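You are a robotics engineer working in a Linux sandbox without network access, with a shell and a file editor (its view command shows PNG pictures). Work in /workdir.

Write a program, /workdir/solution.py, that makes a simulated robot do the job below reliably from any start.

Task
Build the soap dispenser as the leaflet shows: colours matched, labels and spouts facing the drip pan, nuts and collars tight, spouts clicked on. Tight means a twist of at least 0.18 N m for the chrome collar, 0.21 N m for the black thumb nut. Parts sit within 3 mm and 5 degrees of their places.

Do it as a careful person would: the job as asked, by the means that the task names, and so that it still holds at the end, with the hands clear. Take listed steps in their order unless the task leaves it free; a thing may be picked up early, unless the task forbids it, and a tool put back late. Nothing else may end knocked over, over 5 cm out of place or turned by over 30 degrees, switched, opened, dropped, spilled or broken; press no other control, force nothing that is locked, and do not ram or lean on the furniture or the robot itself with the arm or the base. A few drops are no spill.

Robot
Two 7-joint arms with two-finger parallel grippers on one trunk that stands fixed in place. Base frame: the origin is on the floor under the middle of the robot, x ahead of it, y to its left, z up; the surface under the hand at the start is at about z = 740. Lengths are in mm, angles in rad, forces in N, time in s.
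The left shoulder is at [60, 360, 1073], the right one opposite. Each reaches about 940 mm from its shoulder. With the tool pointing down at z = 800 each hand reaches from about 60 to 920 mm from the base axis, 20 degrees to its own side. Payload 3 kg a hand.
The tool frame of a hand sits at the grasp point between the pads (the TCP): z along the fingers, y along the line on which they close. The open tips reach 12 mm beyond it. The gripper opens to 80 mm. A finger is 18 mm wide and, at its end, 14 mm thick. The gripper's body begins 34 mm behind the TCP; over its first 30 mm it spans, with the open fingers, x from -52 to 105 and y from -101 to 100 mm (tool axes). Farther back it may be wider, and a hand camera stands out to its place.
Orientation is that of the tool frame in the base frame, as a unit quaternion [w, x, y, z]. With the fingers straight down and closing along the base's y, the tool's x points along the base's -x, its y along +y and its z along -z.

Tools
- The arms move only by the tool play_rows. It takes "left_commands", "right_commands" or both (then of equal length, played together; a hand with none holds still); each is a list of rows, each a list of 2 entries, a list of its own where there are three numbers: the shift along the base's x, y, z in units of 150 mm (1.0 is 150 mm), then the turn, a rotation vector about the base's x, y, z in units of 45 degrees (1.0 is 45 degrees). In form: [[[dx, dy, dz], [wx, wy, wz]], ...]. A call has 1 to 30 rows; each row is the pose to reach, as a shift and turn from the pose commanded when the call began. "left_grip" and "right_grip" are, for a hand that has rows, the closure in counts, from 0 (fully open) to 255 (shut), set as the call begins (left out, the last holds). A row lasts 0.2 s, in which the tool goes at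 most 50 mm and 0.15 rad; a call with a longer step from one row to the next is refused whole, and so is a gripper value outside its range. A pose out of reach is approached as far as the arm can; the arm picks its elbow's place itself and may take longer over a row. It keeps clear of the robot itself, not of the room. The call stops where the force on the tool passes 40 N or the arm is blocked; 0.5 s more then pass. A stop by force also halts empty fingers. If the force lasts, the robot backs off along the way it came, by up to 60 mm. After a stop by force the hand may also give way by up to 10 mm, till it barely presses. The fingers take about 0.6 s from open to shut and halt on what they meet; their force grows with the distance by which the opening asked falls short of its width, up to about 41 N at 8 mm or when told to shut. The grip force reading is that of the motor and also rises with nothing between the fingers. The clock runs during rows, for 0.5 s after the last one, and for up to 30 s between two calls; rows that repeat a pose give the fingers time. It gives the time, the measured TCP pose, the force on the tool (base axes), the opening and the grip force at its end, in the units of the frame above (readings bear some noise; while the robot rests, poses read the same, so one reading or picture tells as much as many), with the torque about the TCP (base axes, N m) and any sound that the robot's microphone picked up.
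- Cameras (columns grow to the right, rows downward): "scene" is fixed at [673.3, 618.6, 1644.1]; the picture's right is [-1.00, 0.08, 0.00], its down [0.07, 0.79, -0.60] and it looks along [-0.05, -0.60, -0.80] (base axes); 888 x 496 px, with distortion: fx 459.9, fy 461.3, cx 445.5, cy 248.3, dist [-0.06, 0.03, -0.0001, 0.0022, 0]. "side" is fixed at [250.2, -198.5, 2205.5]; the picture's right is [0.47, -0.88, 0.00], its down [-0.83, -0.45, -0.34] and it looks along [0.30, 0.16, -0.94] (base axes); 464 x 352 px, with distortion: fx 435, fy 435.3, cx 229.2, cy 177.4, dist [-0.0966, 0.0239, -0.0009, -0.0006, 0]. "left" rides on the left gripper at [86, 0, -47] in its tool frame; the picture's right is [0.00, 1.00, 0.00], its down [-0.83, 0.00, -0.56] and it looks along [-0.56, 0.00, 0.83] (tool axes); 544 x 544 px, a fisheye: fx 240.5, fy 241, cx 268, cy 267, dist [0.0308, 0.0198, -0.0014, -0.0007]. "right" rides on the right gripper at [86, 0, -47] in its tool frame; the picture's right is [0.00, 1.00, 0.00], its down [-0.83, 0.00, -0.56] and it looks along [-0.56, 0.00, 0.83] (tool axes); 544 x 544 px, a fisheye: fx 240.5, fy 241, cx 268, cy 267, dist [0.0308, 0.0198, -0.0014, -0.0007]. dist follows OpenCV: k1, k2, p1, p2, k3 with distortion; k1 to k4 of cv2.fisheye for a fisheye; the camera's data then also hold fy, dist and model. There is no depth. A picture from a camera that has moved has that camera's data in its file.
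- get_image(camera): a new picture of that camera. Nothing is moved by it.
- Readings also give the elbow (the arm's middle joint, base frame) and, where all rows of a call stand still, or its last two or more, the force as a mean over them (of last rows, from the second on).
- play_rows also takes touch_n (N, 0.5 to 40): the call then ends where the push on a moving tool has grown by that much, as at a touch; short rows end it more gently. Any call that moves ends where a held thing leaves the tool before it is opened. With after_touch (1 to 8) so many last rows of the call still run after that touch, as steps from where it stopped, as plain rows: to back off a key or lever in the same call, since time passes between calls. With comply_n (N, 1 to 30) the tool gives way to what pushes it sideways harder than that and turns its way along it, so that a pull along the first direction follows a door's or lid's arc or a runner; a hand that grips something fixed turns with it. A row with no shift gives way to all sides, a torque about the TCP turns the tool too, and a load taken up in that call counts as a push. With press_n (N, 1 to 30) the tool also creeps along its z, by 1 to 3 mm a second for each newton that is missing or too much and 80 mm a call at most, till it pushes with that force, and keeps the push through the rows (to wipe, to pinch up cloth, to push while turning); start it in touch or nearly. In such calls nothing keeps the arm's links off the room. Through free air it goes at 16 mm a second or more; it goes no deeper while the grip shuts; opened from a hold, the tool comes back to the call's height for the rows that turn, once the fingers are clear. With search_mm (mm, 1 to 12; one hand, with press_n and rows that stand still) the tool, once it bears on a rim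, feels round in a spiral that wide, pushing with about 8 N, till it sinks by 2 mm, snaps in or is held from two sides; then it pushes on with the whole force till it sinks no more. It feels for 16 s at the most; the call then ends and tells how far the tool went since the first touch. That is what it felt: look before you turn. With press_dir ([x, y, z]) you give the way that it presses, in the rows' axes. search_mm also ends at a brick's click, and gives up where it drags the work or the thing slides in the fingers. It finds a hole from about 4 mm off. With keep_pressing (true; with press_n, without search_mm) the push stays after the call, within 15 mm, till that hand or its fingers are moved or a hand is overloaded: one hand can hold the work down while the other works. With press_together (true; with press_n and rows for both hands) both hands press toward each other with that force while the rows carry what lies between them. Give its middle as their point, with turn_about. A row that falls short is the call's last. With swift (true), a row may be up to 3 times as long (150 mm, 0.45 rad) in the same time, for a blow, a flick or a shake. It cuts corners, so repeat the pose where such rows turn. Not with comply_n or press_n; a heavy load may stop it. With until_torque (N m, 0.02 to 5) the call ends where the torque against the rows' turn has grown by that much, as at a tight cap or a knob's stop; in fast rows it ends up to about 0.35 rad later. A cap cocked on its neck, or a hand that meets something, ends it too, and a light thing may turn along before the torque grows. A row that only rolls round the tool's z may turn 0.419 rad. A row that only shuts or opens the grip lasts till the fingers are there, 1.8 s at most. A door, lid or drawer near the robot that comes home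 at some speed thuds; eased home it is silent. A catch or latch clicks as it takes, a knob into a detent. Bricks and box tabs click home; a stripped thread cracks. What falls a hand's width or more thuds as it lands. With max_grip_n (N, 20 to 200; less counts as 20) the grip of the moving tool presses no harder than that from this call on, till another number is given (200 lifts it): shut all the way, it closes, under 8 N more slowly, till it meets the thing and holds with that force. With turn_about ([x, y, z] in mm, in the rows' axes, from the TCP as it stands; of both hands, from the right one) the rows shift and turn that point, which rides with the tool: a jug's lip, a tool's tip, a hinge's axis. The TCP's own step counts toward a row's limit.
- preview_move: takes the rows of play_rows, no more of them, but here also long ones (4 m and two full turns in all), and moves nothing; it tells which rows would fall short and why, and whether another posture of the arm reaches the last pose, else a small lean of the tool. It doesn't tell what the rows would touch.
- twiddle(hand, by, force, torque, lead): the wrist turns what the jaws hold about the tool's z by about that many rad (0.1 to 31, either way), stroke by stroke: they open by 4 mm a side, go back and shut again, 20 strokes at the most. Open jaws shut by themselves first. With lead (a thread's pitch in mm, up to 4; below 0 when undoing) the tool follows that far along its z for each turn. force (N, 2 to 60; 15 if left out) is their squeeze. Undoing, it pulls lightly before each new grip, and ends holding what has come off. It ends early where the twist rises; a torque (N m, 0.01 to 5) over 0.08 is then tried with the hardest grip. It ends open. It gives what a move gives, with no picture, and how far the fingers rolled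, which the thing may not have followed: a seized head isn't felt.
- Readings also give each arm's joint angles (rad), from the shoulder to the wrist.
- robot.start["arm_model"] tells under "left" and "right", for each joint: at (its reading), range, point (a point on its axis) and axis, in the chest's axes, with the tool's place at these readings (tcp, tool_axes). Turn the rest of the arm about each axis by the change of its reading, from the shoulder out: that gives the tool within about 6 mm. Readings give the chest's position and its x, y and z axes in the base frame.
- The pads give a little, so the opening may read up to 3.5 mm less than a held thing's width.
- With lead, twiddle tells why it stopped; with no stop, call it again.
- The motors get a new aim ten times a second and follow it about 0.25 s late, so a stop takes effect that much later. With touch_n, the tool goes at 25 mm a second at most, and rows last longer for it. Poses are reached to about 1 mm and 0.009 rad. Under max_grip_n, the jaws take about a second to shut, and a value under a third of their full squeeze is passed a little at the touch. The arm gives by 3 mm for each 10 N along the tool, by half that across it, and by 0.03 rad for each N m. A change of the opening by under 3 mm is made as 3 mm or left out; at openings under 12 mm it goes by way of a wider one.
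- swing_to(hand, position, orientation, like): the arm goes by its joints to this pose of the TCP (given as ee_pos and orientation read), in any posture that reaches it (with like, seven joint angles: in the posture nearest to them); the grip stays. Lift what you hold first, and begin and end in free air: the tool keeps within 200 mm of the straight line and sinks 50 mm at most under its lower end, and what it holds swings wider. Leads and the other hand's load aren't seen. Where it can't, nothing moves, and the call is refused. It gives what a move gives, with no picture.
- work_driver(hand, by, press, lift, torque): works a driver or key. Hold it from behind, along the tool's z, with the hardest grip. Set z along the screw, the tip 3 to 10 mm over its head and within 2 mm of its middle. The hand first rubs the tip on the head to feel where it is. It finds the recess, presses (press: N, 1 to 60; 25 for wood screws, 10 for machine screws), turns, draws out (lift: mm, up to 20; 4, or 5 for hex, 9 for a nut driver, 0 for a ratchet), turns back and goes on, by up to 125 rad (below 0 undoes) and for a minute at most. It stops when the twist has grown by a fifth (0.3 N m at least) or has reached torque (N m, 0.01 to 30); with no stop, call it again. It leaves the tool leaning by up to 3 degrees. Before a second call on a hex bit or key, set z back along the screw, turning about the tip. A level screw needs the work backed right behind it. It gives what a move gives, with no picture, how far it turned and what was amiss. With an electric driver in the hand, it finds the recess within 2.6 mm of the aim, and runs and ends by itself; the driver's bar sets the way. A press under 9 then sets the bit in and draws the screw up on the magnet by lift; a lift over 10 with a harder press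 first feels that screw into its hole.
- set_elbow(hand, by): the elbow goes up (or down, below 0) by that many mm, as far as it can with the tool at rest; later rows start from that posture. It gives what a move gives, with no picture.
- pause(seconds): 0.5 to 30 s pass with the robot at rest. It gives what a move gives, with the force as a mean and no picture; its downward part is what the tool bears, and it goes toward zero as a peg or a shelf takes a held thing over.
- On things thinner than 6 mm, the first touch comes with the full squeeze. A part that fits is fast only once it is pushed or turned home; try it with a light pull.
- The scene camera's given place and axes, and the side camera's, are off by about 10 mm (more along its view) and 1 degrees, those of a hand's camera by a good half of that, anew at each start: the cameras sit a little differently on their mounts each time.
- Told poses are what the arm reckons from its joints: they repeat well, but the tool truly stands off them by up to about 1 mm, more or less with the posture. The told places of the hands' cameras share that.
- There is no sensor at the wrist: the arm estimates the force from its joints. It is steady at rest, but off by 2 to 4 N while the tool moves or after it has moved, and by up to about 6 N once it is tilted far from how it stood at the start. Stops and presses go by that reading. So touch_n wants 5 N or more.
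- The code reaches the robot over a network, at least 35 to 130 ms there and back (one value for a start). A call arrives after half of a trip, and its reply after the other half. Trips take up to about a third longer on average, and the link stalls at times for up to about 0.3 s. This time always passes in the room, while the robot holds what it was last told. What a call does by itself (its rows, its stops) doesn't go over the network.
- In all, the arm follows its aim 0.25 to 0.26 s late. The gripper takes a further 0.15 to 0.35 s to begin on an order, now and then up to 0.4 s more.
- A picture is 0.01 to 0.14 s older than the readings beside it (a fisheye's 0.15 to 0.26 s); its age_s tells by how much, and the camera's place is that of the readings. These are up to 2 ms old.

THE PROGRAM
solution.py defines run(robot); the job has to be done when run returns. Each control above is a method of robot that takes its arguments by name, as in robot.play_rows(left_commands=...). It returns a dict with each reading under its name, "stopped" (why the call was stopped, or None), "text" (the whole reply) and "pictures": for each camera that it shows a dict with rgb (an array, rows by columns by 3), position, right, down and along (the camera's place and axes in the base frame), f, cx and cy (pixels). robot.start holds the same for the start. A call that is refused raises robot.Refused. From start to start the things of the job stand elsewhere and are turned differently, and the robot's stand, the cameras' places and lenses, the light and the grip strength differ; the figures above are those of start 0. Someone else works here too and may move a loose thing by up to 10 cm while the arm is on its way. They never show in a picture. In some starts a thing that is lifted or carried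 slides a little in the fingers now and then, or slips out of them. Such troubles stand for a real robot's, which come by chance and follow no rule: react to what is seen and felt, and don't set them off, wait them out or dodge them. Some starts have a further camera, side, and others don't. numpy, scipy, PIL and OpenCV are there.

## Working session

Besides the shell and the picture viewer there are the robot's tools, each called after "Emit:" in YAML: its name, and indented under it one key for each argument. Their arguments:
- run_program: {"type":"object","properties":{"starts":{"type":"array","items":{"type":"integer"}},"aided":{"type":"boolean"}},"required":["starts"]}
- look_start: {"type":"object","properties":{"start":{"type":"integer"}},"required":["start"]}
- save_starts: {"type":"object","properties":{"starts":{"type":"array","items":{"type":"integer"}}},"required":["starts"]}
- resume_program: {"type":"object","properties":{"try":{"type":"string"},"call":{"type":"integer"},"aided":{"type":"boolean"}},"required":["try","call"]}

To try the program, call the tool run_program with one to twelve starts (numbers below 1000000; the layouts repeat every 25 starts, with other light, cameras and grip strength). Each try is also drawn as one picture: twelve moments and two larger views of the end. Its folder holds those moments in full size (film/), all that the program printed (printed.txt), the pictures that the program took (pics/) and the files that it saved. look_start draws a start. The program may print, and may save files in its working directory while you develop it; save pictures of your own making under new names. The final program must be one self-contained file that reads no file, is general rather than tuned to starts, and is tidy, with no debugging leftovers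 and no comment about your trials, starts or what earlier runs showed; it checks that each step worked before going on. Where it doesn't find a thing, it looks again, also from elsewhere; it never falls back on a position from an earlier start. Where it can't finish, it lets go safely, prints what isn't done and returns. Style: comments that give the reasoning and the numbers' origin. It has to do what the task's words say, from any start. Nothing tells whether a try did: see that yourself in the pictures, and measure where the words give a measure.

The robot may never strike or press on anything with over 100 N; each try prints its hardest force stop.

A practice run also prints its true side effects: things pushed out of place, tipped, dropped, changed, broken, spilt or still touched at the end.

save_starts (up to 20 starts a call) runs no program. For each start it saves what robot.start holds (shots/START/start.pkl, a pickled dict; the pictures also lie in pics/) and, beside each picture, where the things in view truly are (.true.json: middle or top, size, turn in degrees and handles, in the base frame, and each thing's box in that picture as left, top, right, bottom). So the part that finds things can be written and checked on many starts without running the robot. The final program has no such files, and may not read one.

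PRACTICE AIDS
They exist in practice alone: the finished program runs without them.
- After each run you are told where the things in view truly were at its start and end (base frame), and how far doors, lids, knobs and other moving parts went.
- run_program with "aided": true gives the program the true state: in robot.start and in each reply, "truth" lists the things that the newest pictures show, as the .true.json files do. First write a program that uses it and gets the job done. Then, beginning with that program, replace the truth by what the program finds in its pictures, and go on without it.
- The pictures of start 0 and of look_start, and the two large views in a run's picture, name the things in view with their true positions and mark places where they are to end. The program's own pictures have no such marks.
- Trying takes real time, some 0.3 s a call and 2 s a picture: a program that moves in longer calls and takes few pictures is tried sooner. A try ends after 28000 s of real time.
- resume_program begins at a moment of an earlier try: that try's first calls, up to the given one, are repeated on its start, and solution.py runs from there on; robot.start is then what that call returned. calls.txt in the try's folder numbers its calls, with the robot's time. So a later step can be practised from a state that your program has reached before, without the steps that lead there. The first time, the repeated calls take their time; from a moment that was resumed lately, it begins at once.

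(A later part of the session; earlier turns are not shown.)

View /workdir/v/a.png

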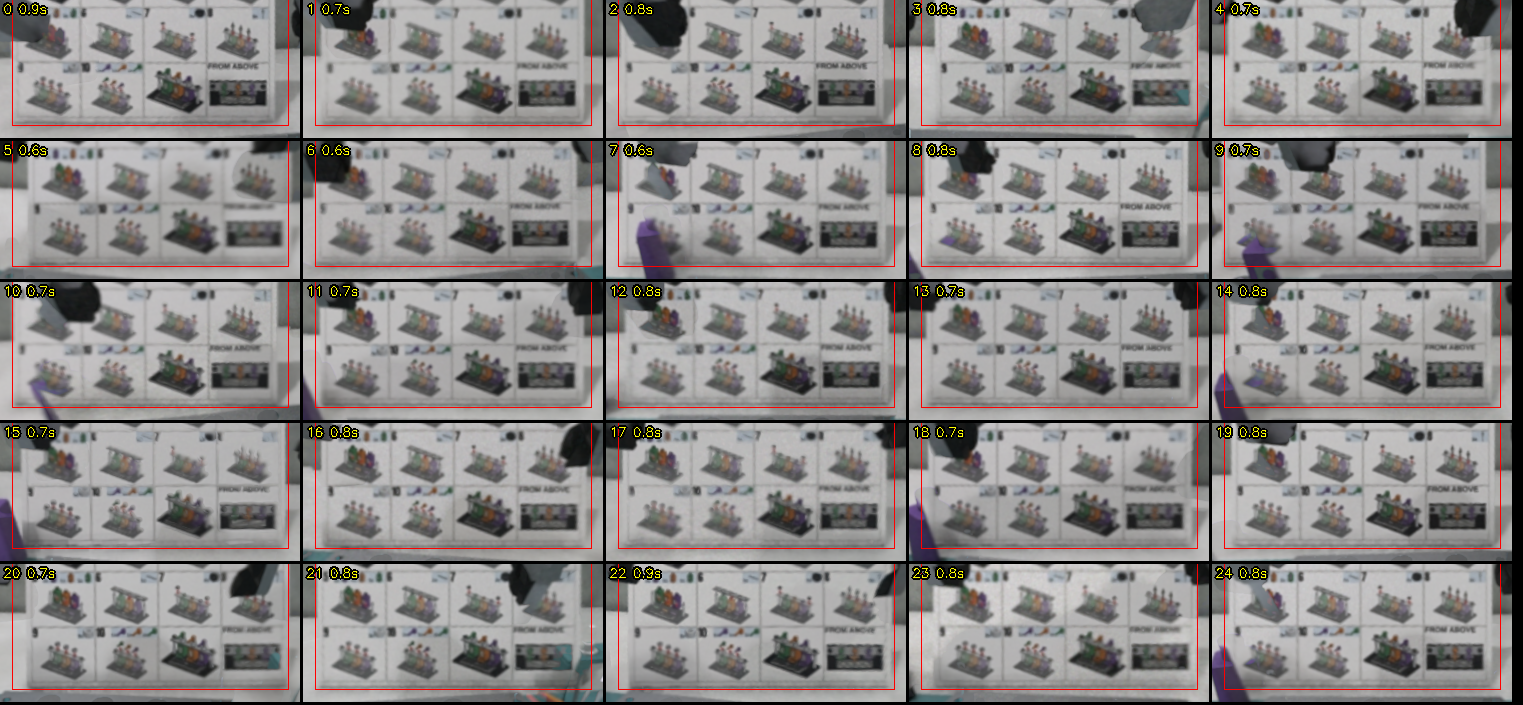

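```bash
cd /workdir; ls; wc -l src/*; cat src/10_geometry.py
```

```text
arm0.py
ba.py
dev
e1.py
e2.py
e3.py
e4.py
e5.py
e6.py
e7.py
e8.py
e8h.py
e9.py
he0.pkl
he0_l.npy
he0_r.npy
lib0.py
meas1.py
meas2.py
mont.py
ortho.py
pics
q.py
rect.py
runs
sheet.py
shots
solution.py
src
start0
tl.py
tr.py
v
vis0.py
xp.py
  246 src/10_geometry.py
  203 src/20_parts.py
  228 src/30_vision.py
  120 src/32_search.py
  185 src/34_world.py
  140 src/40_arm.py
 1122 total
import itertools
import types

import cv2
import numpy as np
from scipy import ndimage
from scipy.optimize import linprog
from scipy.spatial.transform import Rotation
from scipy.stats import siegelslopes

# --------------------------------------------------------------------------------------------
# Geometry. Lengths are in mm, angles in degrees unless said otherwise; a pose is a 4 x 4 matrix.
# --------------------------------------------------------------------------------------------

X, Y, Z = np.eye(3)


def unit(v):
    v = np.asarray(v, float)
    return v / (np.linalg.norm(v, axis=-1, keepdims=True) + 1e-12)


def pose(position=(0, 0, 0), axes=np.eye(3)):
    T = np.eye(4)
    T[:3, :3], T[:3, 3] = axes, position
    return T


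def shift(*by):
    return pose(by if len(by) == 3 else by[0])


def turn(axis, degrees):
    return pose(axes=Rotation.from_rotvec(unit(axis) * np.radians(degrees)).as_matrix())


def inverse(T):
    return pose(-T[:3, :3].T @ T[:3, 3], T[:3, :3].T)


def place(T, points):
    return np.asarray(points, float) @ T[:3, :3].T + T[:3, 3]


def about(point, T):
    """The motion T, with its turn taken about a point instead of the origin."""
    return shift(point) @ T @ shift(-np.asarray(point, float))


def screw(step):
    """The pose for a shift (mm) and a rotation vector (rad), given as six numbers."""
    return pose(step[:3], Rotation.from_rotvec(step[3:6]).as_matrix())


def rotation_vector(T):
    return Rotation.from_matrix(T[:3, :3]).as_rotvec()


def unscrew(T):
    return np.r_[T[:3, 3], rotation_vector(T)]


def angle_between(a, b):
    return np.degrees(np.arccos(np.clip(unit(a) @ unit(b), -1, 1)))


def swing(a, b):
    """The shortest turn that takes direction a to direction b."""
    axis = np.cross(a, b)
    if np.linalg.norm(axis) < 1e-9:
        axis = np.cross(a, X if abs(unit(a)[0]) < 0.9 else Y)
    return turn(axis, angle_between(a, b))


def apart(A, B):
    """How far two poses differ: (mm, degrees)."""
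    return np.linalg.norm(A[:3, 3] - B[:3, 3]), np.degrees(np.linalg.norm(rotation_vector(inverse(A) @ B)))


def heading(v):
    return np.degrees(np.arctan2(v[1], v[0]))


def wrap(degrees):
    return (degrees + 180) % 360 - 180


class Solids:
    """Boxes and cylinders (round about their z). They hide things and stand in the hand's way."""

    def __init__(self, frames=(), halves=(), rounds=(), fillets=()):
        self.frames = np.array(frames, float).reshape(-1, 4, 4)
        self.halves = np.array(halves, float).reshape(-1, 3)
        self.rounds = np.array(rounds, bool)
        self.fillets = np.array(fillets, float)

    def __add__(self, other):
        return Solids(*(np.concatenate([getattr(self, k), getattr(other, k)])
                        for k in ("frames", "halves", "rounds", "fillets")))

    def at(self, T):
        return Solids(T @ self.frames, self.halves, self.rounds, self.fillets)

    def only(self, keep):
        return Solids(self.frames[keep], self.halves[keep], self.rounds[keep], self.fillets[keep])

    def local(self, points):
        return (points[None] - self.frames[:, None, :3, 3]) @ self.frames[:, :3, :3]

    def distance(self, points):
        """For each point, the distance to the nearest solid; below 0 inside one."""
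        if not len(self.frames) or not len(points):
            return np.full(len(points), 1e3)
        p = np.abs(self.local(points))
        q = p - self.halves[:, None]
        r = self.rounds
        q[r, :, 0] = np.hypot(p[r, :, 0], p[r, :, 1]) - self.halves[r, :1]
        q[r, :, 1] = -1e3
        outside = np.sqrt((np.maximum(q, 0) ** 2).sum(-1))
        return (outside + np.minimum(q.max(-1), 0)).min(0)

    def cut(self, points, ends, grow):
        """Where the ways from the points to the ends enter and leave each solid, from 0 to 1."""
        half = np.maximum(self.halves + np.reshape(grow, (-1, 1)), 0.05)[:, None]
        a = self.local(points)
        d = self.local(ends) - a
        d[np.abs(d) < 1e-9] = 1e-9
        t0, t1 = (-half - a) / d, (half - a) / d
        enter, leave = np.minimum(t0, t1).max(-1), np.maximum(t0, t1).min(-1)
        r = self.rounds
        if r.any():
            aa, dd = a[r, :, :2], d[r, :, :2]
            qa, qb = (dd * dd).sum(-1), (aa * dd).sum(-1)
            disc = qb * qb - qa * ((aa * aa).sum(-1) - half[r, :, 0] ** 2)
            root = np.sqrt(np.maximum(disc, 0))
            enter[r] = np.where(disc > 0, np.maximum(enter[r], (-qb - root) / qa), np.inf)
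            leave[r] = np.minimum(leave[r], (-qb + root) / qa)
        return enter, leave

    def hide(self, points, eye, grow=0.0):
        """Which of the points cannot be seen from the eye."""
        if not len(self.frames) or not len(points):
            return np.zeros(len(points), bool)
        # Only solids near the bundle of sight lines need the exact test.
        middle = points.mean(0)
        to_eye = eye - middle
        centres = self.frames[:, :3, 3] - middle
        along = np.clip(centres @ to_eye / (to_eye @ to_eye), 0, 1)
        off = np.linalg.norm(centres - along[:, None] * to_eye, axis=1)
        spread = np.linalg.norm(points - middle, axis=1).max()
        near = self.only(off < spread + np.linalg.norm(self.halves, axis=1) + abs(grow))
        # A solid shrinks by a little more than its fillet takes off a corner (0.3 r), so that it
        # does not hide its own edges.
        enter, leave = near.cut(points, eye[None], grow - 0.2 - 0.32 * near.fillets)
        return ((enter < leave) & (leave > 0) & (enter < 1)).any(0)

    def skin(self, spacing):
        """Points spread over the solids' surfaces."""
        out = []
        for frame, half, is_round in zip(self.frames, self.halves, self.rounds):
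            axes = [np.linspace(-h, h, int(np.ceil(2 * h / spacing)) + 1) for h in half]
            if is_round:
                rings = [(half[0], z) for z in axes[2]]
                rings += [(r, z) for r in np.arange(0, half[0] - 1, spacing) for z in (-half[2], half[2])]
                for r, z in rings:
                    a = np.linspace(0, 2 * np.pi, int(2 * np.pi * r / spacing) + 4, endpoint=False)
                    out.append(place(frame, np.stack([r * np.cos(a), r * np.sin(a), z + 0 * a], 1)))
            else:
                p = np.stack(np.meshgrid(*axes), -1).reshape(-1, 3)
                out.append(place(frame, p[(np.abs(p) > half - 1e-6).any(1)]))
        return np.concatenate(out) if out else np.zeros((0, 3))


class Shape:
    """A part's model: points along the edges that pictures show, and the solids it is made of.

    Each edge point has a tangent, the normals of the two faces that meet there, and a radius by
    which the edge is rounded. The side of a cylinder is its axis with that radius and no faces.
    """

    def __init__(self, spacing=2.5):
        self.spacing = spacing
        self.edges = np.zeros((0, 14))
        self.solids = Solids()

    def add(self, points, tangent, face1, face2, radius=0.0, crease=True):
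        n = len(points)
        columns = [np.broadcast_to(c, (n, 3)) for c in (points, tangent, face1, face2)]
        self.edges = np.vstack([self.edges, np.column_stack(columns + [np.full(n, radius), np.full(n, crease)])])

    def line(self, a, b, face1, face2, radius=0.0, crease=True):
        a, b = np.array(a, float), np.array(b, float)
        n = max(1, int(np.linalg.norm(b - a) / self.spacing + 0.537))
        self.add(a + np.outer((np.arange(n) + 0.5) / n, b - a), unit(b - a), face1, face2, radius, crease)

    def ring(self, radius, z, up, outward=1, fillet=0.0, centre=(0, 0), crease=True):
        """The rim of a cylinder's end (facing up or down), or of a hole in it (outward = -1)."""
        n = max(10, int(2 * np.pi * radius / self.spacing + 0.537))
        a = (np.arange(n) + 0.5) * 2 * np.pi / n
        out = np.stack([np.cos(a), np.sin(a), 0 * a], 1)
        self.add(out * (radius - outward * fillet) + [*centre, z - up * fillet], np.cross(Z, out),
                 outward * out, up * Z, fillet, crease)

    def block(self, low, high, fillet=0.0, frame=np.eye(4), is_round=False):
        low, high = np.array(low, float), np.array(high, float)
        self.solids += Solids([frame @ shift((low + high) / 2)], [(high - low) / 2], [is_round], [fillet])

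    def box(self, low, high, fillet=0.0, frame=np.eye(4), crease=True, foot=True, solid=True):
        if solid:
            self.block(low, high, fillet, frame)
        inner = np.array([np.add(low, fillet), np.subtract(high, fillet)], float)
        for k, i, j in itertools.product(range(3), range(2), range(2)):
            u, v = (k + 1) % 3, (k + 2) % 3
            ends = inner.copy()
            ends[:, u], ends[:, v] = inner[i, u], inner[j, v]
            if foot or ends[1, 2] > inner[0, 2]:
                self.line(*place(frame, ends), (2 * i - 1) * frame[:3, u], (2 * j - 1) * frame[:3, v], fillet, crease)

    def cylinder(self, radius, z0, z1, fillet=0.0, centre=(0, 0), ends=(-1, 1), sides=True):
        cx, cy = centre
        self.block((cx - radius, cy - radius, z0), (cx + radius, cy + radius, z1), fillet, is_round=True)
        for up in ends:
            self.ring(radius, z1 if up > 0 else z0, up, 1, fillet, centre)
        if sides:
            bottom, top = (cx, cy, z0 + fillet), (cx, cy, z1 - fillet)
            self.line(bottom, top, 0 * Z, 0 * Z, radius)
            self.line(top, bottom, 0 * Z, 0 * Z, radius)

    def contour(self, T, eye):
        """The edges that face the eye: points, tangents, outward normals, and which are outline."""
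        e = self.edges
        points, tangent, face1, face2, radius = e[:, :3], e[:, 3:6], e[:, 6:9], e[:, 9:12], e[:, 12:13]
        sight = place(inverse(T), eye) - points
        across = sight - tangent * (sight * tangent).sum(1, keepdims=True)
        side = unit(np.cross(tangent, sight))
        both = face1 + face2
        side[(side * both).sum(1) < 0] *= -1
        front1, front2 = (face1 * sight).sum(1) > 0, (face2 * sight).sum(1) > 0
        outline = (front1 != front2) | ~both.any(1)
        # A rounded edge shows where the sight line grazes it.
        sine = np.minimum(radius / np.linalg.norm(across, axis=1, keepdims=True), 0.9)
        grazed = side * np.sqrt(1 - sine ** 2) + unit(across) * sine
        points = points + radius * np.where(outline[:, None], grazed, unit(both))
        keep = outline | (front1 & front2 & (e[:, 13] > 0))
        R = T[:3, :3]
        return place(T, points[keep]), tangent[keep] @ R.T, side[keep] @ R.T, outline[keep], np.flatnonzero(keep)
```

```bash
cd /workdir; cat src/20_parts.py
```

```text
# --------------------------------------------------------------------------------------------
# The kit. Sizes were measured in close-up pictures. A part's frame has z up and x away from the
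# drip pan, as it sits in the dispenser.
# --------------------------------------------------------------------------------------------

TABLE, MAT = 740.0, 8.0                    # the table's height (from the task), the mat's thickness
PITCH, POSTS = 72.0, 130.0                 # from the middle pocket to the next, and to a post
POCKETS = {"green": PITCH, "orange": 0.0, "purple": -PITCH}      # as on the leaflet


def hand_solids(gap):
    """The gripper in its tool frame: fingers (the first four solids), body, camera and wrist."""
    s = Shape()
    for side in (np.eye(4), turn(Z, 180)):
        s.block((-9, gap / 2, -7), (9, gap / 2 + 14.5, 12.25), frame=side)
        s.block((-10.5, gap / 2 + 1, -36), (10.5, gap / 2 + 26, -7), frame=side)
    s.block((-22, -102, -110), (22, 102, -34))
    s.block((-52, -17, -78), (-22, 17, -42))
    s.block((-45, -45, -210), (45, 45, -105), is_round=True)
    s.block((22, -17, -80), (105, 17, -47))
    return s.solids


def pads_shape():
    """The outline of the two black pads at full opening, as the hand's camera sees it."""
    s = Shape(1)
    for side in (1, -1):
        corners = np.array([(8.8, 43, 9.5), (8.8, 49.6, 9.5), (8.8, 49.6, -4.95),
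                            (-10.35, 49.6, -4.95), (-10.35, 43, -4.95)]) * (1, side, 1)
        for a, b in zip(corners, corners[1:]):
            s.line(a + unit(b - a), b - unit(b - a), X - Z, Z - X)
    return s


def mat_shape():
    s = Shape(12)
    s.box((-160, -390, -MAT), (160, 390, 0), foot=False)
    return s


def bench_shape():
    """In the mat's frame: the table, the mat, and what is fixed on and beside it."""
    s = Shape()
    s.block((-194, -594, -60), (420, 594, -MAT))
    s.block((-160, -390, -MAT), (160, 390, 0))
    s.block((90, -368, 90), (130, -202, 94))                     # the pump rack
    for y in (-368, -206):
        s.block((90, y, 0), (130, y + 4, 90))
    for y in (205, 275, 345):                                    # tile holders
        s.block((-125, y - 25, 0), (-115, y + 25, 9))
    for y in (-100, 100):                                        # the bar's rests
        s.block((105, y - 5, 0), (141, y + 5, 12))
    for y in (-215, -280, -345):                                 # pegs
        s.block((22, y - 3, 0), (28, y + 3, 9), is_round=True)
    s.block((72, 426, -MAT), (360, 610, 70))                     # the tub of cloths
    s.block((95, 440, 70), (330, 595, 85))
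    return s


def leaflet_shape():
    """An A3 sheet on a stand that slopes by 60 degrees, with 10 mm to spare at each side."""
    s = Shape(12)
    s.box((0, -220, -5), (305, 220, 1), frame=turn(Y, -60))
    s.block((-5, -220, 0), (5, 220, 8))
    return s


def base_shape():
    s = Shape(5)
    s.box((-101, -146.5, -12), (31.6, 146.5, 0), 1, crease=False)
    for y in POCKETS.values():
        for k in range(4):
            wall = shift(0, y, 0) @ turn(Z, 90 * k)
            s.block((25, -27.4, 0), (27.4, 27.4, 18), frame=wall)
            s.line(*place(wall, [(25, -25, 18), (25, 25, 18)]), -wall[:3, 0], Z)
            s.line(*place(wall, [(27.4, -27.4, 18), (27.4, 27.4, 18)]), wall[:3, 0], Z)
        for x in (-40, -32):                                     # the walls of the tile's slot
            s.block((x, y - 25, 0), (x + 2, y + 25, 10))
    for y in (-POSTS, POSTS):
        s.spacing = 4
        s.cylinder(8, 0, 90, centre=(0, y), ends=(1,))
        s.spacing = 2
        s.cylinder(4, 90, 107, 0.5, centre=(0, y), ends=(1,))
    return s


def bar_shape():
    s = Shape(5)
    s.box((-21, -145, 0), (21, 145, 5), 0.3, solid=False)
    s.spacing = 3
    for y in POCKETS.values():
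        s.ring(13, 5, 1, -1, centre=(0, y))
    for y in (-POSTS, POSTS):
        s.ring(4.2, 5, 1, -1, centre=(0, y))
    for x in (-21, 13):
        s.block((x, -145, 0), (x + 8, 145, 5))
    for y0, y1 in ((-145, -85.5), (-58.5, -13.5), (13.5, 58.5), (85.5, 145)):
        s.block((-13, y0, 0), (13, y1, 5))
    return s


def pan_shape():
    s = Shape(4)
    s.box((-23.5, -95, 0), (23.5, 95, 14), 1, crease=False, solid=False)
    s.block((-23.5, -95, 0), (23.5, 95, 4), 1)
    for k, (u, v) in enumerate([(23.5, 95), (95, 23.5)] * 2):
        s.block((u - 3, -v, 0), (u, v, 14), 1, turn(Z, 90 * k))
    return s


def grid_shape():
    s = Shape(6)
    for x in np.linspace(-18, 18, 5):
        s.box((x - 1.5, -87, 0), (x + 1.5, 87, 8), foot=abs(x) > 17)
    s.spacing = 2
    for y in (-91, -2, 87):
        s.box((-19.5, y, 0), (19.5, y + 4, 8), foot=y != -2)
    s.box((-2, -12, 8), (2, 12, 20), foot=False)
    return s


def tile_shape():
    s = Shape(2)
    s.box((-2, -22, 0), (2, 22, 28), 0.5, crease=False)
    return s


def flask_shape():
    s = Shape(3)
    s.box((-24, -24, 0), (24, 24, 90), 5, crease=False)
    s.spacing = 2
    s.cylinder(12, 90, 111, 0.7, ends=(1,))
    s.ring(8.5, 111, 1, -1)
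    return s


def pump_shape():
    """The origin is under the flange."""
    s = Shape(1.5)
    s.cylinder(4, 11, 31, 0.5, ends=(1,))
    s.cylinder(7, 2, 11, 0.5, ends=(1,))
    s.cylinder(12, 0, 2, 0.3)
    s.spacing = 3
    s.cylinder(7.5, -26, 0, ends=(-1,))
    s.cylinder(2.5, -90, -26, ends=())
    return s


def collar_shape():
    """Its side is a mirror and shows no edges; its top does."""
    s = Shape(2)
    s.block((-17, -17, 0), (17, 17, 17), 1, is_round=True)
    s.ring(16, 18, 1)
    s.ring(7.6, 18, 1, -1)
    return s


def nut_shape():
    s = Shape(2)
    s.cylinder(13.5, 0, 14.5, 0.5)
    s.ring(4, 14.5, 1, -1)
    return s


def spout_shape():
    s = Shape(2)
    s.cylinder(11.75, 0, 23, 1)
    s.ring(4.5, 0, -1, -1)
    s.box((-57.5, -3.8, -3.5), (-10, 3.8, 3.5), 0.5, shift(0, 0, 18.6) @ turn(Y, -3.5), crease=False)
    return s


class Kind:
    """What is known of a kind of part.

    fold: in how many turns about z it is the same part (0: in any turn); looks: the same for its
    outline alone. lying: the turns that bring it to rest in other ways than upright.
    """

    def __init__(self, name, shape, fold=1, looks=None, tone=None, lying=()):
        self.name, self.shape, self.fold, self.tone = name, shape, fold, tone
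        self.looks = fold if looks is None else looks
        self.skin = shape.solids.skin(3 if np.ptp(shape.edges[:, :3]) < 350 else 40)
        self.middle = (self.skin.min(0) + self.skin.max(0)) / 2
        self.radius = np.linalg.norm(self.skin - self.middle, axis=1).max()
        self.rests = [shift(0, 0, -place(R, self.skin)[:, 2].min()) @ R for R in (np.eye(4), *lying)]


KINDS = {kind.name: kind for kind in (
    Kind("leaflet", leaflet_shape()),
    Kind("base", base_shape()),
    Kind("pan", pan_shape(), 2),
    Kind("grid", grid_shape(), 2),
    Kind("tile", tile_shape(), 1, 2, lying=[turn(Y, 90)]),
    Kind("flask", flask_shape(), 1, 4, lying=[turn(X, 90)]),
    Kind("bar", bar_shape(), 2),
    Kind("nut", nut_shape(), 0, tone="black", lying=[turn(X, 90)]),
    Kind("pump", pump_shape(), 0, lying=[turn(X, 84)]),
    Kind("collar", collar_shape(), 0),
    # On its side a spout rests on its cylinder and the tip of its arm; upside down, on its top.
    Kind("spout", spout_shape(), lying=[turn(Y, -8) @ turn(X, 90), turn(Y, -8) @ turn(X, -90), turn(X, 180)]))}
```

```bash
cd /workdir; cat src/30_vision.py
```

```text
# --------------------------------------------------------------------------------------------
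# Seeing: pictures of the hand cameras, and fitting models to the edges in them.
# --------------------------------------------------------------------------------------------

# Hue (degrees), how far from it still counts, and the least saturation.
HUES = {"teal": (178, 24, 0.16), "orange": (28, 13, 0.36), "green": (128, 27, 0.22), "purple": (272, 35, 0.2)}
TONES = [*HUES, "black"]


def sample(image, uv):
    uv = np.asarray(uv, np.float32)
    return cv2.remap(image, uv[..., 0], uv[..., 1], cv2.INTER_LINEAR)


class Camera:
    """What is learnt about a hand's camera: how it sits on its mount, how far its arm stands off
    the told poses, and its colour cast."""

    def __init__(self):
        self.nominal, self.mount, self.drift, self.whites = None, np.eye(4), np.eye(4), []

    def balance(self, rgb):
        """Scale the colours so that the table, the largest pale thing in view, is a neutral 180."""
        pixels = rgb[::6, ::6].reshape(-1, 3).astype(np.float32)
        pale = pixels[pixels.min(1) > np.percentile(pixels.min(1), 88)]
        if len(self.whites) < 9:                                 # close-ups show too little table
            self.whites.append(np.median(pale, axis=0))
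        return rgb * (180 / np.median(self.whites, axis=0)).astype(np.float32)


class View:
    """One picture of a fisheye camera."""

    def __init__(self, picture, camera, tool, gap):
        # The camera is rigid with the tool, so its place follows from the tool's: the fingers and
        # what they hold then always stand at the same place in the picture.
        if camera.nominal is None:
            axes = Rotation.from_matrix(np.transpose([picture[k] for k in ("right", "down", "along")]))
            camera.nominal = inverse(tool) @ pose(picture["position"], axes.as_matrix())
        self.told, self.camera = tool @ camera.nominal, camera
        self.focal, self.centre = np.array([picture["f"], picture["fy"]]), np.array([picture["cx"], picture["cy"]])
        self.dist = [*picture["dist"][::-1], 1]
        self.tool, self.hand = tool, hand_solids(gap).only(slice(0, 5)).at(tool)
        self.image = cv2.GaussianBlur(camera.balance(picture["rgb"]), (0, 0), 0.6)
        # Most of a picture is smooth, so the median step between pixels is the grain.
        middle = self.image[100:300, 100:440]
        self.grain = max(float(np.median(np.linalg.norm(np.diff(middle, axis=0), axis=-1))), 1.5)
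        hue, saturation, value = cv2.split(cv2.cvtColor(cv2.GaussianBlur(self.image, (0, 0), 0.8), cv2.COLOR_RGB2HSV))
        tones = [np.clip((spread - np.abs(wrap(hue - middle))) / 8 + 0.5, 0, 1)
                 * np.clip((saturation - least) / 0.1 + 0.5, 0, 1) * np.clip(value / 15 - 1, 0, 1)
                 for middle, spread, least in HUES.values()]
        tones.append(np.clip((85 - value) / 25, 0, 1) * np.clip((0.35 - saturation) / 0.1, 0, 1))
        self.tones = {name: (255 * t).astype(np.uint8) for name, t in zip(TONES, tones)}

    @property
    def T(self):
        return self.camera.drift @ self.told @ self.camera.mount

    @property
    def eye(self):
        return self.T[:3, 3]

    def project(self, points):
        c = place(inverse(self.T), points)
        r = np.hypot(c[..., 0], c[..., 1]) + 1e-9
        angle = np.arctan2(r, c[..., 2])
        scale = angle * np.polyval(self.dist, np.minimum(angle, 1.6) ** 2) / r
        return c[..., :2] * scale[..., None] * self.focal + self.centre

    def rays(self, uv):
        """Sight lines in the camera's own axes."""
        q = (uv - self.centre) / self.focal
        angle = bent = np.linalg.norm(q, axis=-1, keepdims=True) + 1e-12
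        for _ in range(6):
            angle = bent / np.polyval(self.dist, angle ** 2)
        return np.concatenate([q * np.sin(angle) / bent, np.cos(angle)], -1)

    def sees(self, points, margin=1.5):
        """Which points lie inside the picture's circle and are not behind the hand."""
        uv = self.project(points)
        size = np.array(self.image.shape[1::-1])
        inside = (np.linalg.norm(uv - self.centre, axis=-1) < 1.18 * self.focal[0]) & ((uv > 5) & (uv < size - 6)).all(-1)
        inside[inside] = ~self.hand.hide(points[inside], self.eye, margin)
        return inside

    def contour(self, shape, T, others):
        """The shape's visible edge points, with their pixels, directions there and outward normals.
        The other solids may hide it; None says that nothing does, not even the hand."""
        points, tangent, outward, outline, _ = shape.contour(T, self.eye)
        keep = np.ones(len(points), bool)
        if others is not None:
            keep = self.sees(points)
            keep[keep] = ~(shape.solids.at(T) + others).hide(points[keep], self.eye)
        points, uv = points[keep], self.project(points[keep])
        along = self.project(points + 0.3 * tangent[keep]) - uv
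        # An edge seen end on has many points in few pixels: they count for less.
        weight = np.minimum(np.linalg.norm(along, axis=1) / 0.3, 1)
        along = unit(along)
        across = np.stack([-along[:, 1], along[:, 0]], 1)
        across[((self.project(points + 0.3 * outward[keep]) - uv) * across).sum(1) < 0] *= -1
        return points, uv, along, across, outline[keep], weight

    def match(self, shape, T, others, reach, tone=None):
        """Look across each model edge for an edge in the picture, within reach (pixels).

        Returns the model points, the planes through the eye and the edges found (as normals in
        the camera's axes), and weights. With a tone, only edges where that tone ends count.
        """
        points, uv, along, across, outline, weight = self.contour(shape, T, others)
        if not len(points):
            return points, points, weight
        steps = np.arange(-reach - 1, reach + 1.01, 0.5)
        image = self.image if tone is None else self.tones[tone]
        profile = sum(sample(image, uv[:, None] + across[:, None] * steps[:, None] + k * along[:, None])
                      .astype(np.float32) for k in (-1.5, 0, 1.5)) / 3
        fall = profile[:, :-2] - profile[:, 2:]
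        slope = np.linalg.norm(fall, axis=-1) / self.grain if tone is None else fall * outline[:, None] / 8
        peak = (slope[:, 1:-1] >= slope[:, 2:]) & (slope[:, 1:-1] > slope[:, :-2]) & (slope[:, 1:-1] > 1.5)
        merit = peak * np.clip(slope[:, 1:-1], 0, 16) ** 0.7 * np.exp(-0.5 * (steps[2:-2] / (0.6 * reach)) ** 2)
        i = np.flatnonzero(peak.any(1))
        j = merit[i].argmax(1) + 1
        before, at, after = slope[i, j - 1], slope[i, j], slope[i, j + 1]
        found = uv[i] + across[i] * (steps[j + 1] + 0.25 * (before - after) / (before - 2 * at + after - 1e-6))[:, None]
        planes = unit(np.cross(self.rays(found), self.rays(found + 0.5 * along[i])))
        return points[i], planes, weight[i] * np.minimum(at / 6, 1)

    def residuals(self, points, planes):
        """Pixels between model points and the edges found, and how these change with a small
        screw motion of the points in the base frame, and of the camera in its own."""
        local = place(inverse(self.T), points)
        normal = planes * self.focal[0] / np.linalg.norm(local, axis=1, keepdims=True)
        world = normal @ self.T[:3, :3].T
        return (local * normal).sum(1), np.hstack([world, np.cross(points, world)]), -np.hstack([normal, np.cross(local, normal)])

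    def evidence(self, shape, T, others, tone=None):
        """How well the picture bears the shape out: (sum of agreement, sum of weights).

        An edge that runs the model's way counts up to +1, one across it -1, so that clutter gives 0.
        """
        points, uv, along, across, outline, weight = self.contour(shape, T, others)
        if not len(points):
            return 0.0, 0.0
        spots = uv[:, None] + across[:, None] * np.array([-0.6, 0, 0.6])[:, None]
        a, b = (((sample(self.image, spots + 0.7 * d[:, None]) - sample(self.image, spots - 0.7 * d[:, None])) ** 2)
                .sum(-1).mean(-1) for d in (across, along))
        agreement = (a - b) / (a + b + (4 * self.grain) ** 2)
        if tone:
            inside = sample(self.tones[tone], uv[:, None] + across[:, None] * np.array([-2.5, -1.2, 2.0])[:, None]) / 255
            agreement *= np.where(outline, inside[:, :2].max(1), inside.max(1))
        weight = weight * (200 / np.linalg.norm(points - self.eye, axis=1)) ** 2
        return float(agreement @ weight), float(weight.sum())


def robust_step(residual, slopes, weight, prior, offset, scale):
    """The step that best removes the residuals, with outliers set aside and a prior held to."""
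    step = np.zeros(len(offset))
    for _ in range(5):
        w = weight / (1 + ((residual + slopes @ step) / scale) ** 2) ** 2
        step = -np.linalg.solve(slopes.T @ (slopes * w[:, None]) + prior, slopes.T @ (w * residual) + prior @ offset)
    return step


def lever(frame):
    """Turns a small screw motion in the frame's axes, about its origin, into one in the base frame."""
    R, p = frame[:3, :3], frame[:3, 3]
    return np.block([[R, np.cross(p, R.T).T], [np.zeros((3, 3)), R]])


def stiffness(doubt):
    """The prior for doubts given in mm and degrees."""
    return np.diag(1 / np.r_[doubt[:3], np.radians(doubt[3:])] ** 2)


def fit(shape, T, views, others, doubt, frame=None, reaches=(5, 4, 3, 2, 1.5), tone=None):
    """Refine a pose. The doubt in it is given along and about the axes of the frame."""
    frame = shift(T[:3, 3]) if frame is None else frame
    moved = np.eye(4)
    for reach in reaches:
        now = frame @ moved @ inverse(frame) @ T
        rows = []
        for view in views:
            points, planes, weight = view.match(shape, now, others, reach, tone)
            residual, slopes, _ = view.residuals(points, planes)
            rows.append((residual, slopes @ lever(frame), weight))
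        moved = screw(robust_step(*map(np.concatenate, zip(*rows)), stiffness(doubt), unscrew(moved), 0.3 * reach)) @ moved
    return frame @ moved @ inverse(frame) @ T


def calibrate(views, things, others, reaches, tone=None, mounts=True):
    """Fit the cameras' mounts and the arms' drifts together with the places of things that lie flat."""
    cameras = list({view.camera: None for view in views})
    n, m = len(things), len(cameras)
    # The task puts a hand's camera about 6 mm and half a degree off, and the tool 1 mm.
    doubts = ([(50, 50, 1e-3, 1e-3, 1e-3, 20)] * n + [(3, 3, 3, 0.3, 0.3, 0.3)] * m
              + [(0.3, 0.3, 0.3, 0.02, 0.02, 0.02)] * m)
    prior = np.diag(np.concatenate([np.diag(stiffness(d)) for d in doubts]))
    middle = shift(things[0].T[:3, 3])
    for reach in reaches:
        rows = []
        for (k, thing), view in itertools.product(enumerate(things), views):
            points, planes, weight = view.match(thing.shape, thing.T, others(thing), reach, tone)
            residual, by_motion, by_mount = view.residuals(points, planes)
            slopes, c = np.zeros((len(points), n + 2 * m, 6)), cameras.index(view.camera)
            slopes[:, k] = by_motion @ lever(shift(thing.T[:3, 3]))
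            slopes[:, n + c], slopes[:, n + m + c] = by_mount * mounts, -by_motion @ lever(middle)
            rows.append((residual, slopes.reshape(-1, 6 * len(doubts)), weight))
        so_far = ([np.zeros(6)] * n + [unscrew(c.mount) * mounts for c in cameras]
                  + [unscrew(inverse(middle) @ c.drift @ middle) for c in cameras])
        steps = robust_step(*map(np.concatenate, zip(*rows)), prior, np.concatenate(so_far), 0.3 * reach)
        steps = [screw(step) for step in steps.reshape(-1, 6)]
        for thing, step in zip(things, steps):
            thing.T = about(thing.T[:3, 3], step) @ thing.T
        for c, camera in enumerate(cameras):
            camera.mount = camera.mount @ steps[n + c]
            camera.drift = about(middle[:3, 3], steps[n + m + c]) @ camera.drift


def centre_on_pads(camera, views):
    """Correct a camera's place by its view of the pads, which the arm's own errors don't touch."""
    shifts = []
    for view in views:
        if view.camera is camera:
            tool = camera.drift @ view.tool
            seen = fit(pads_shape(), tool, [view], None, (3, 3, 3, 1e-3, 1e-3, 1e-3), reaches=(8, 6, 4, 3, 2))
            shifts.append((tool - seen)[:3, 3] @ view.T[:3, :3])
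    camera.mount = camera.mount @ shift(np.median(shifts, axis=0))
```

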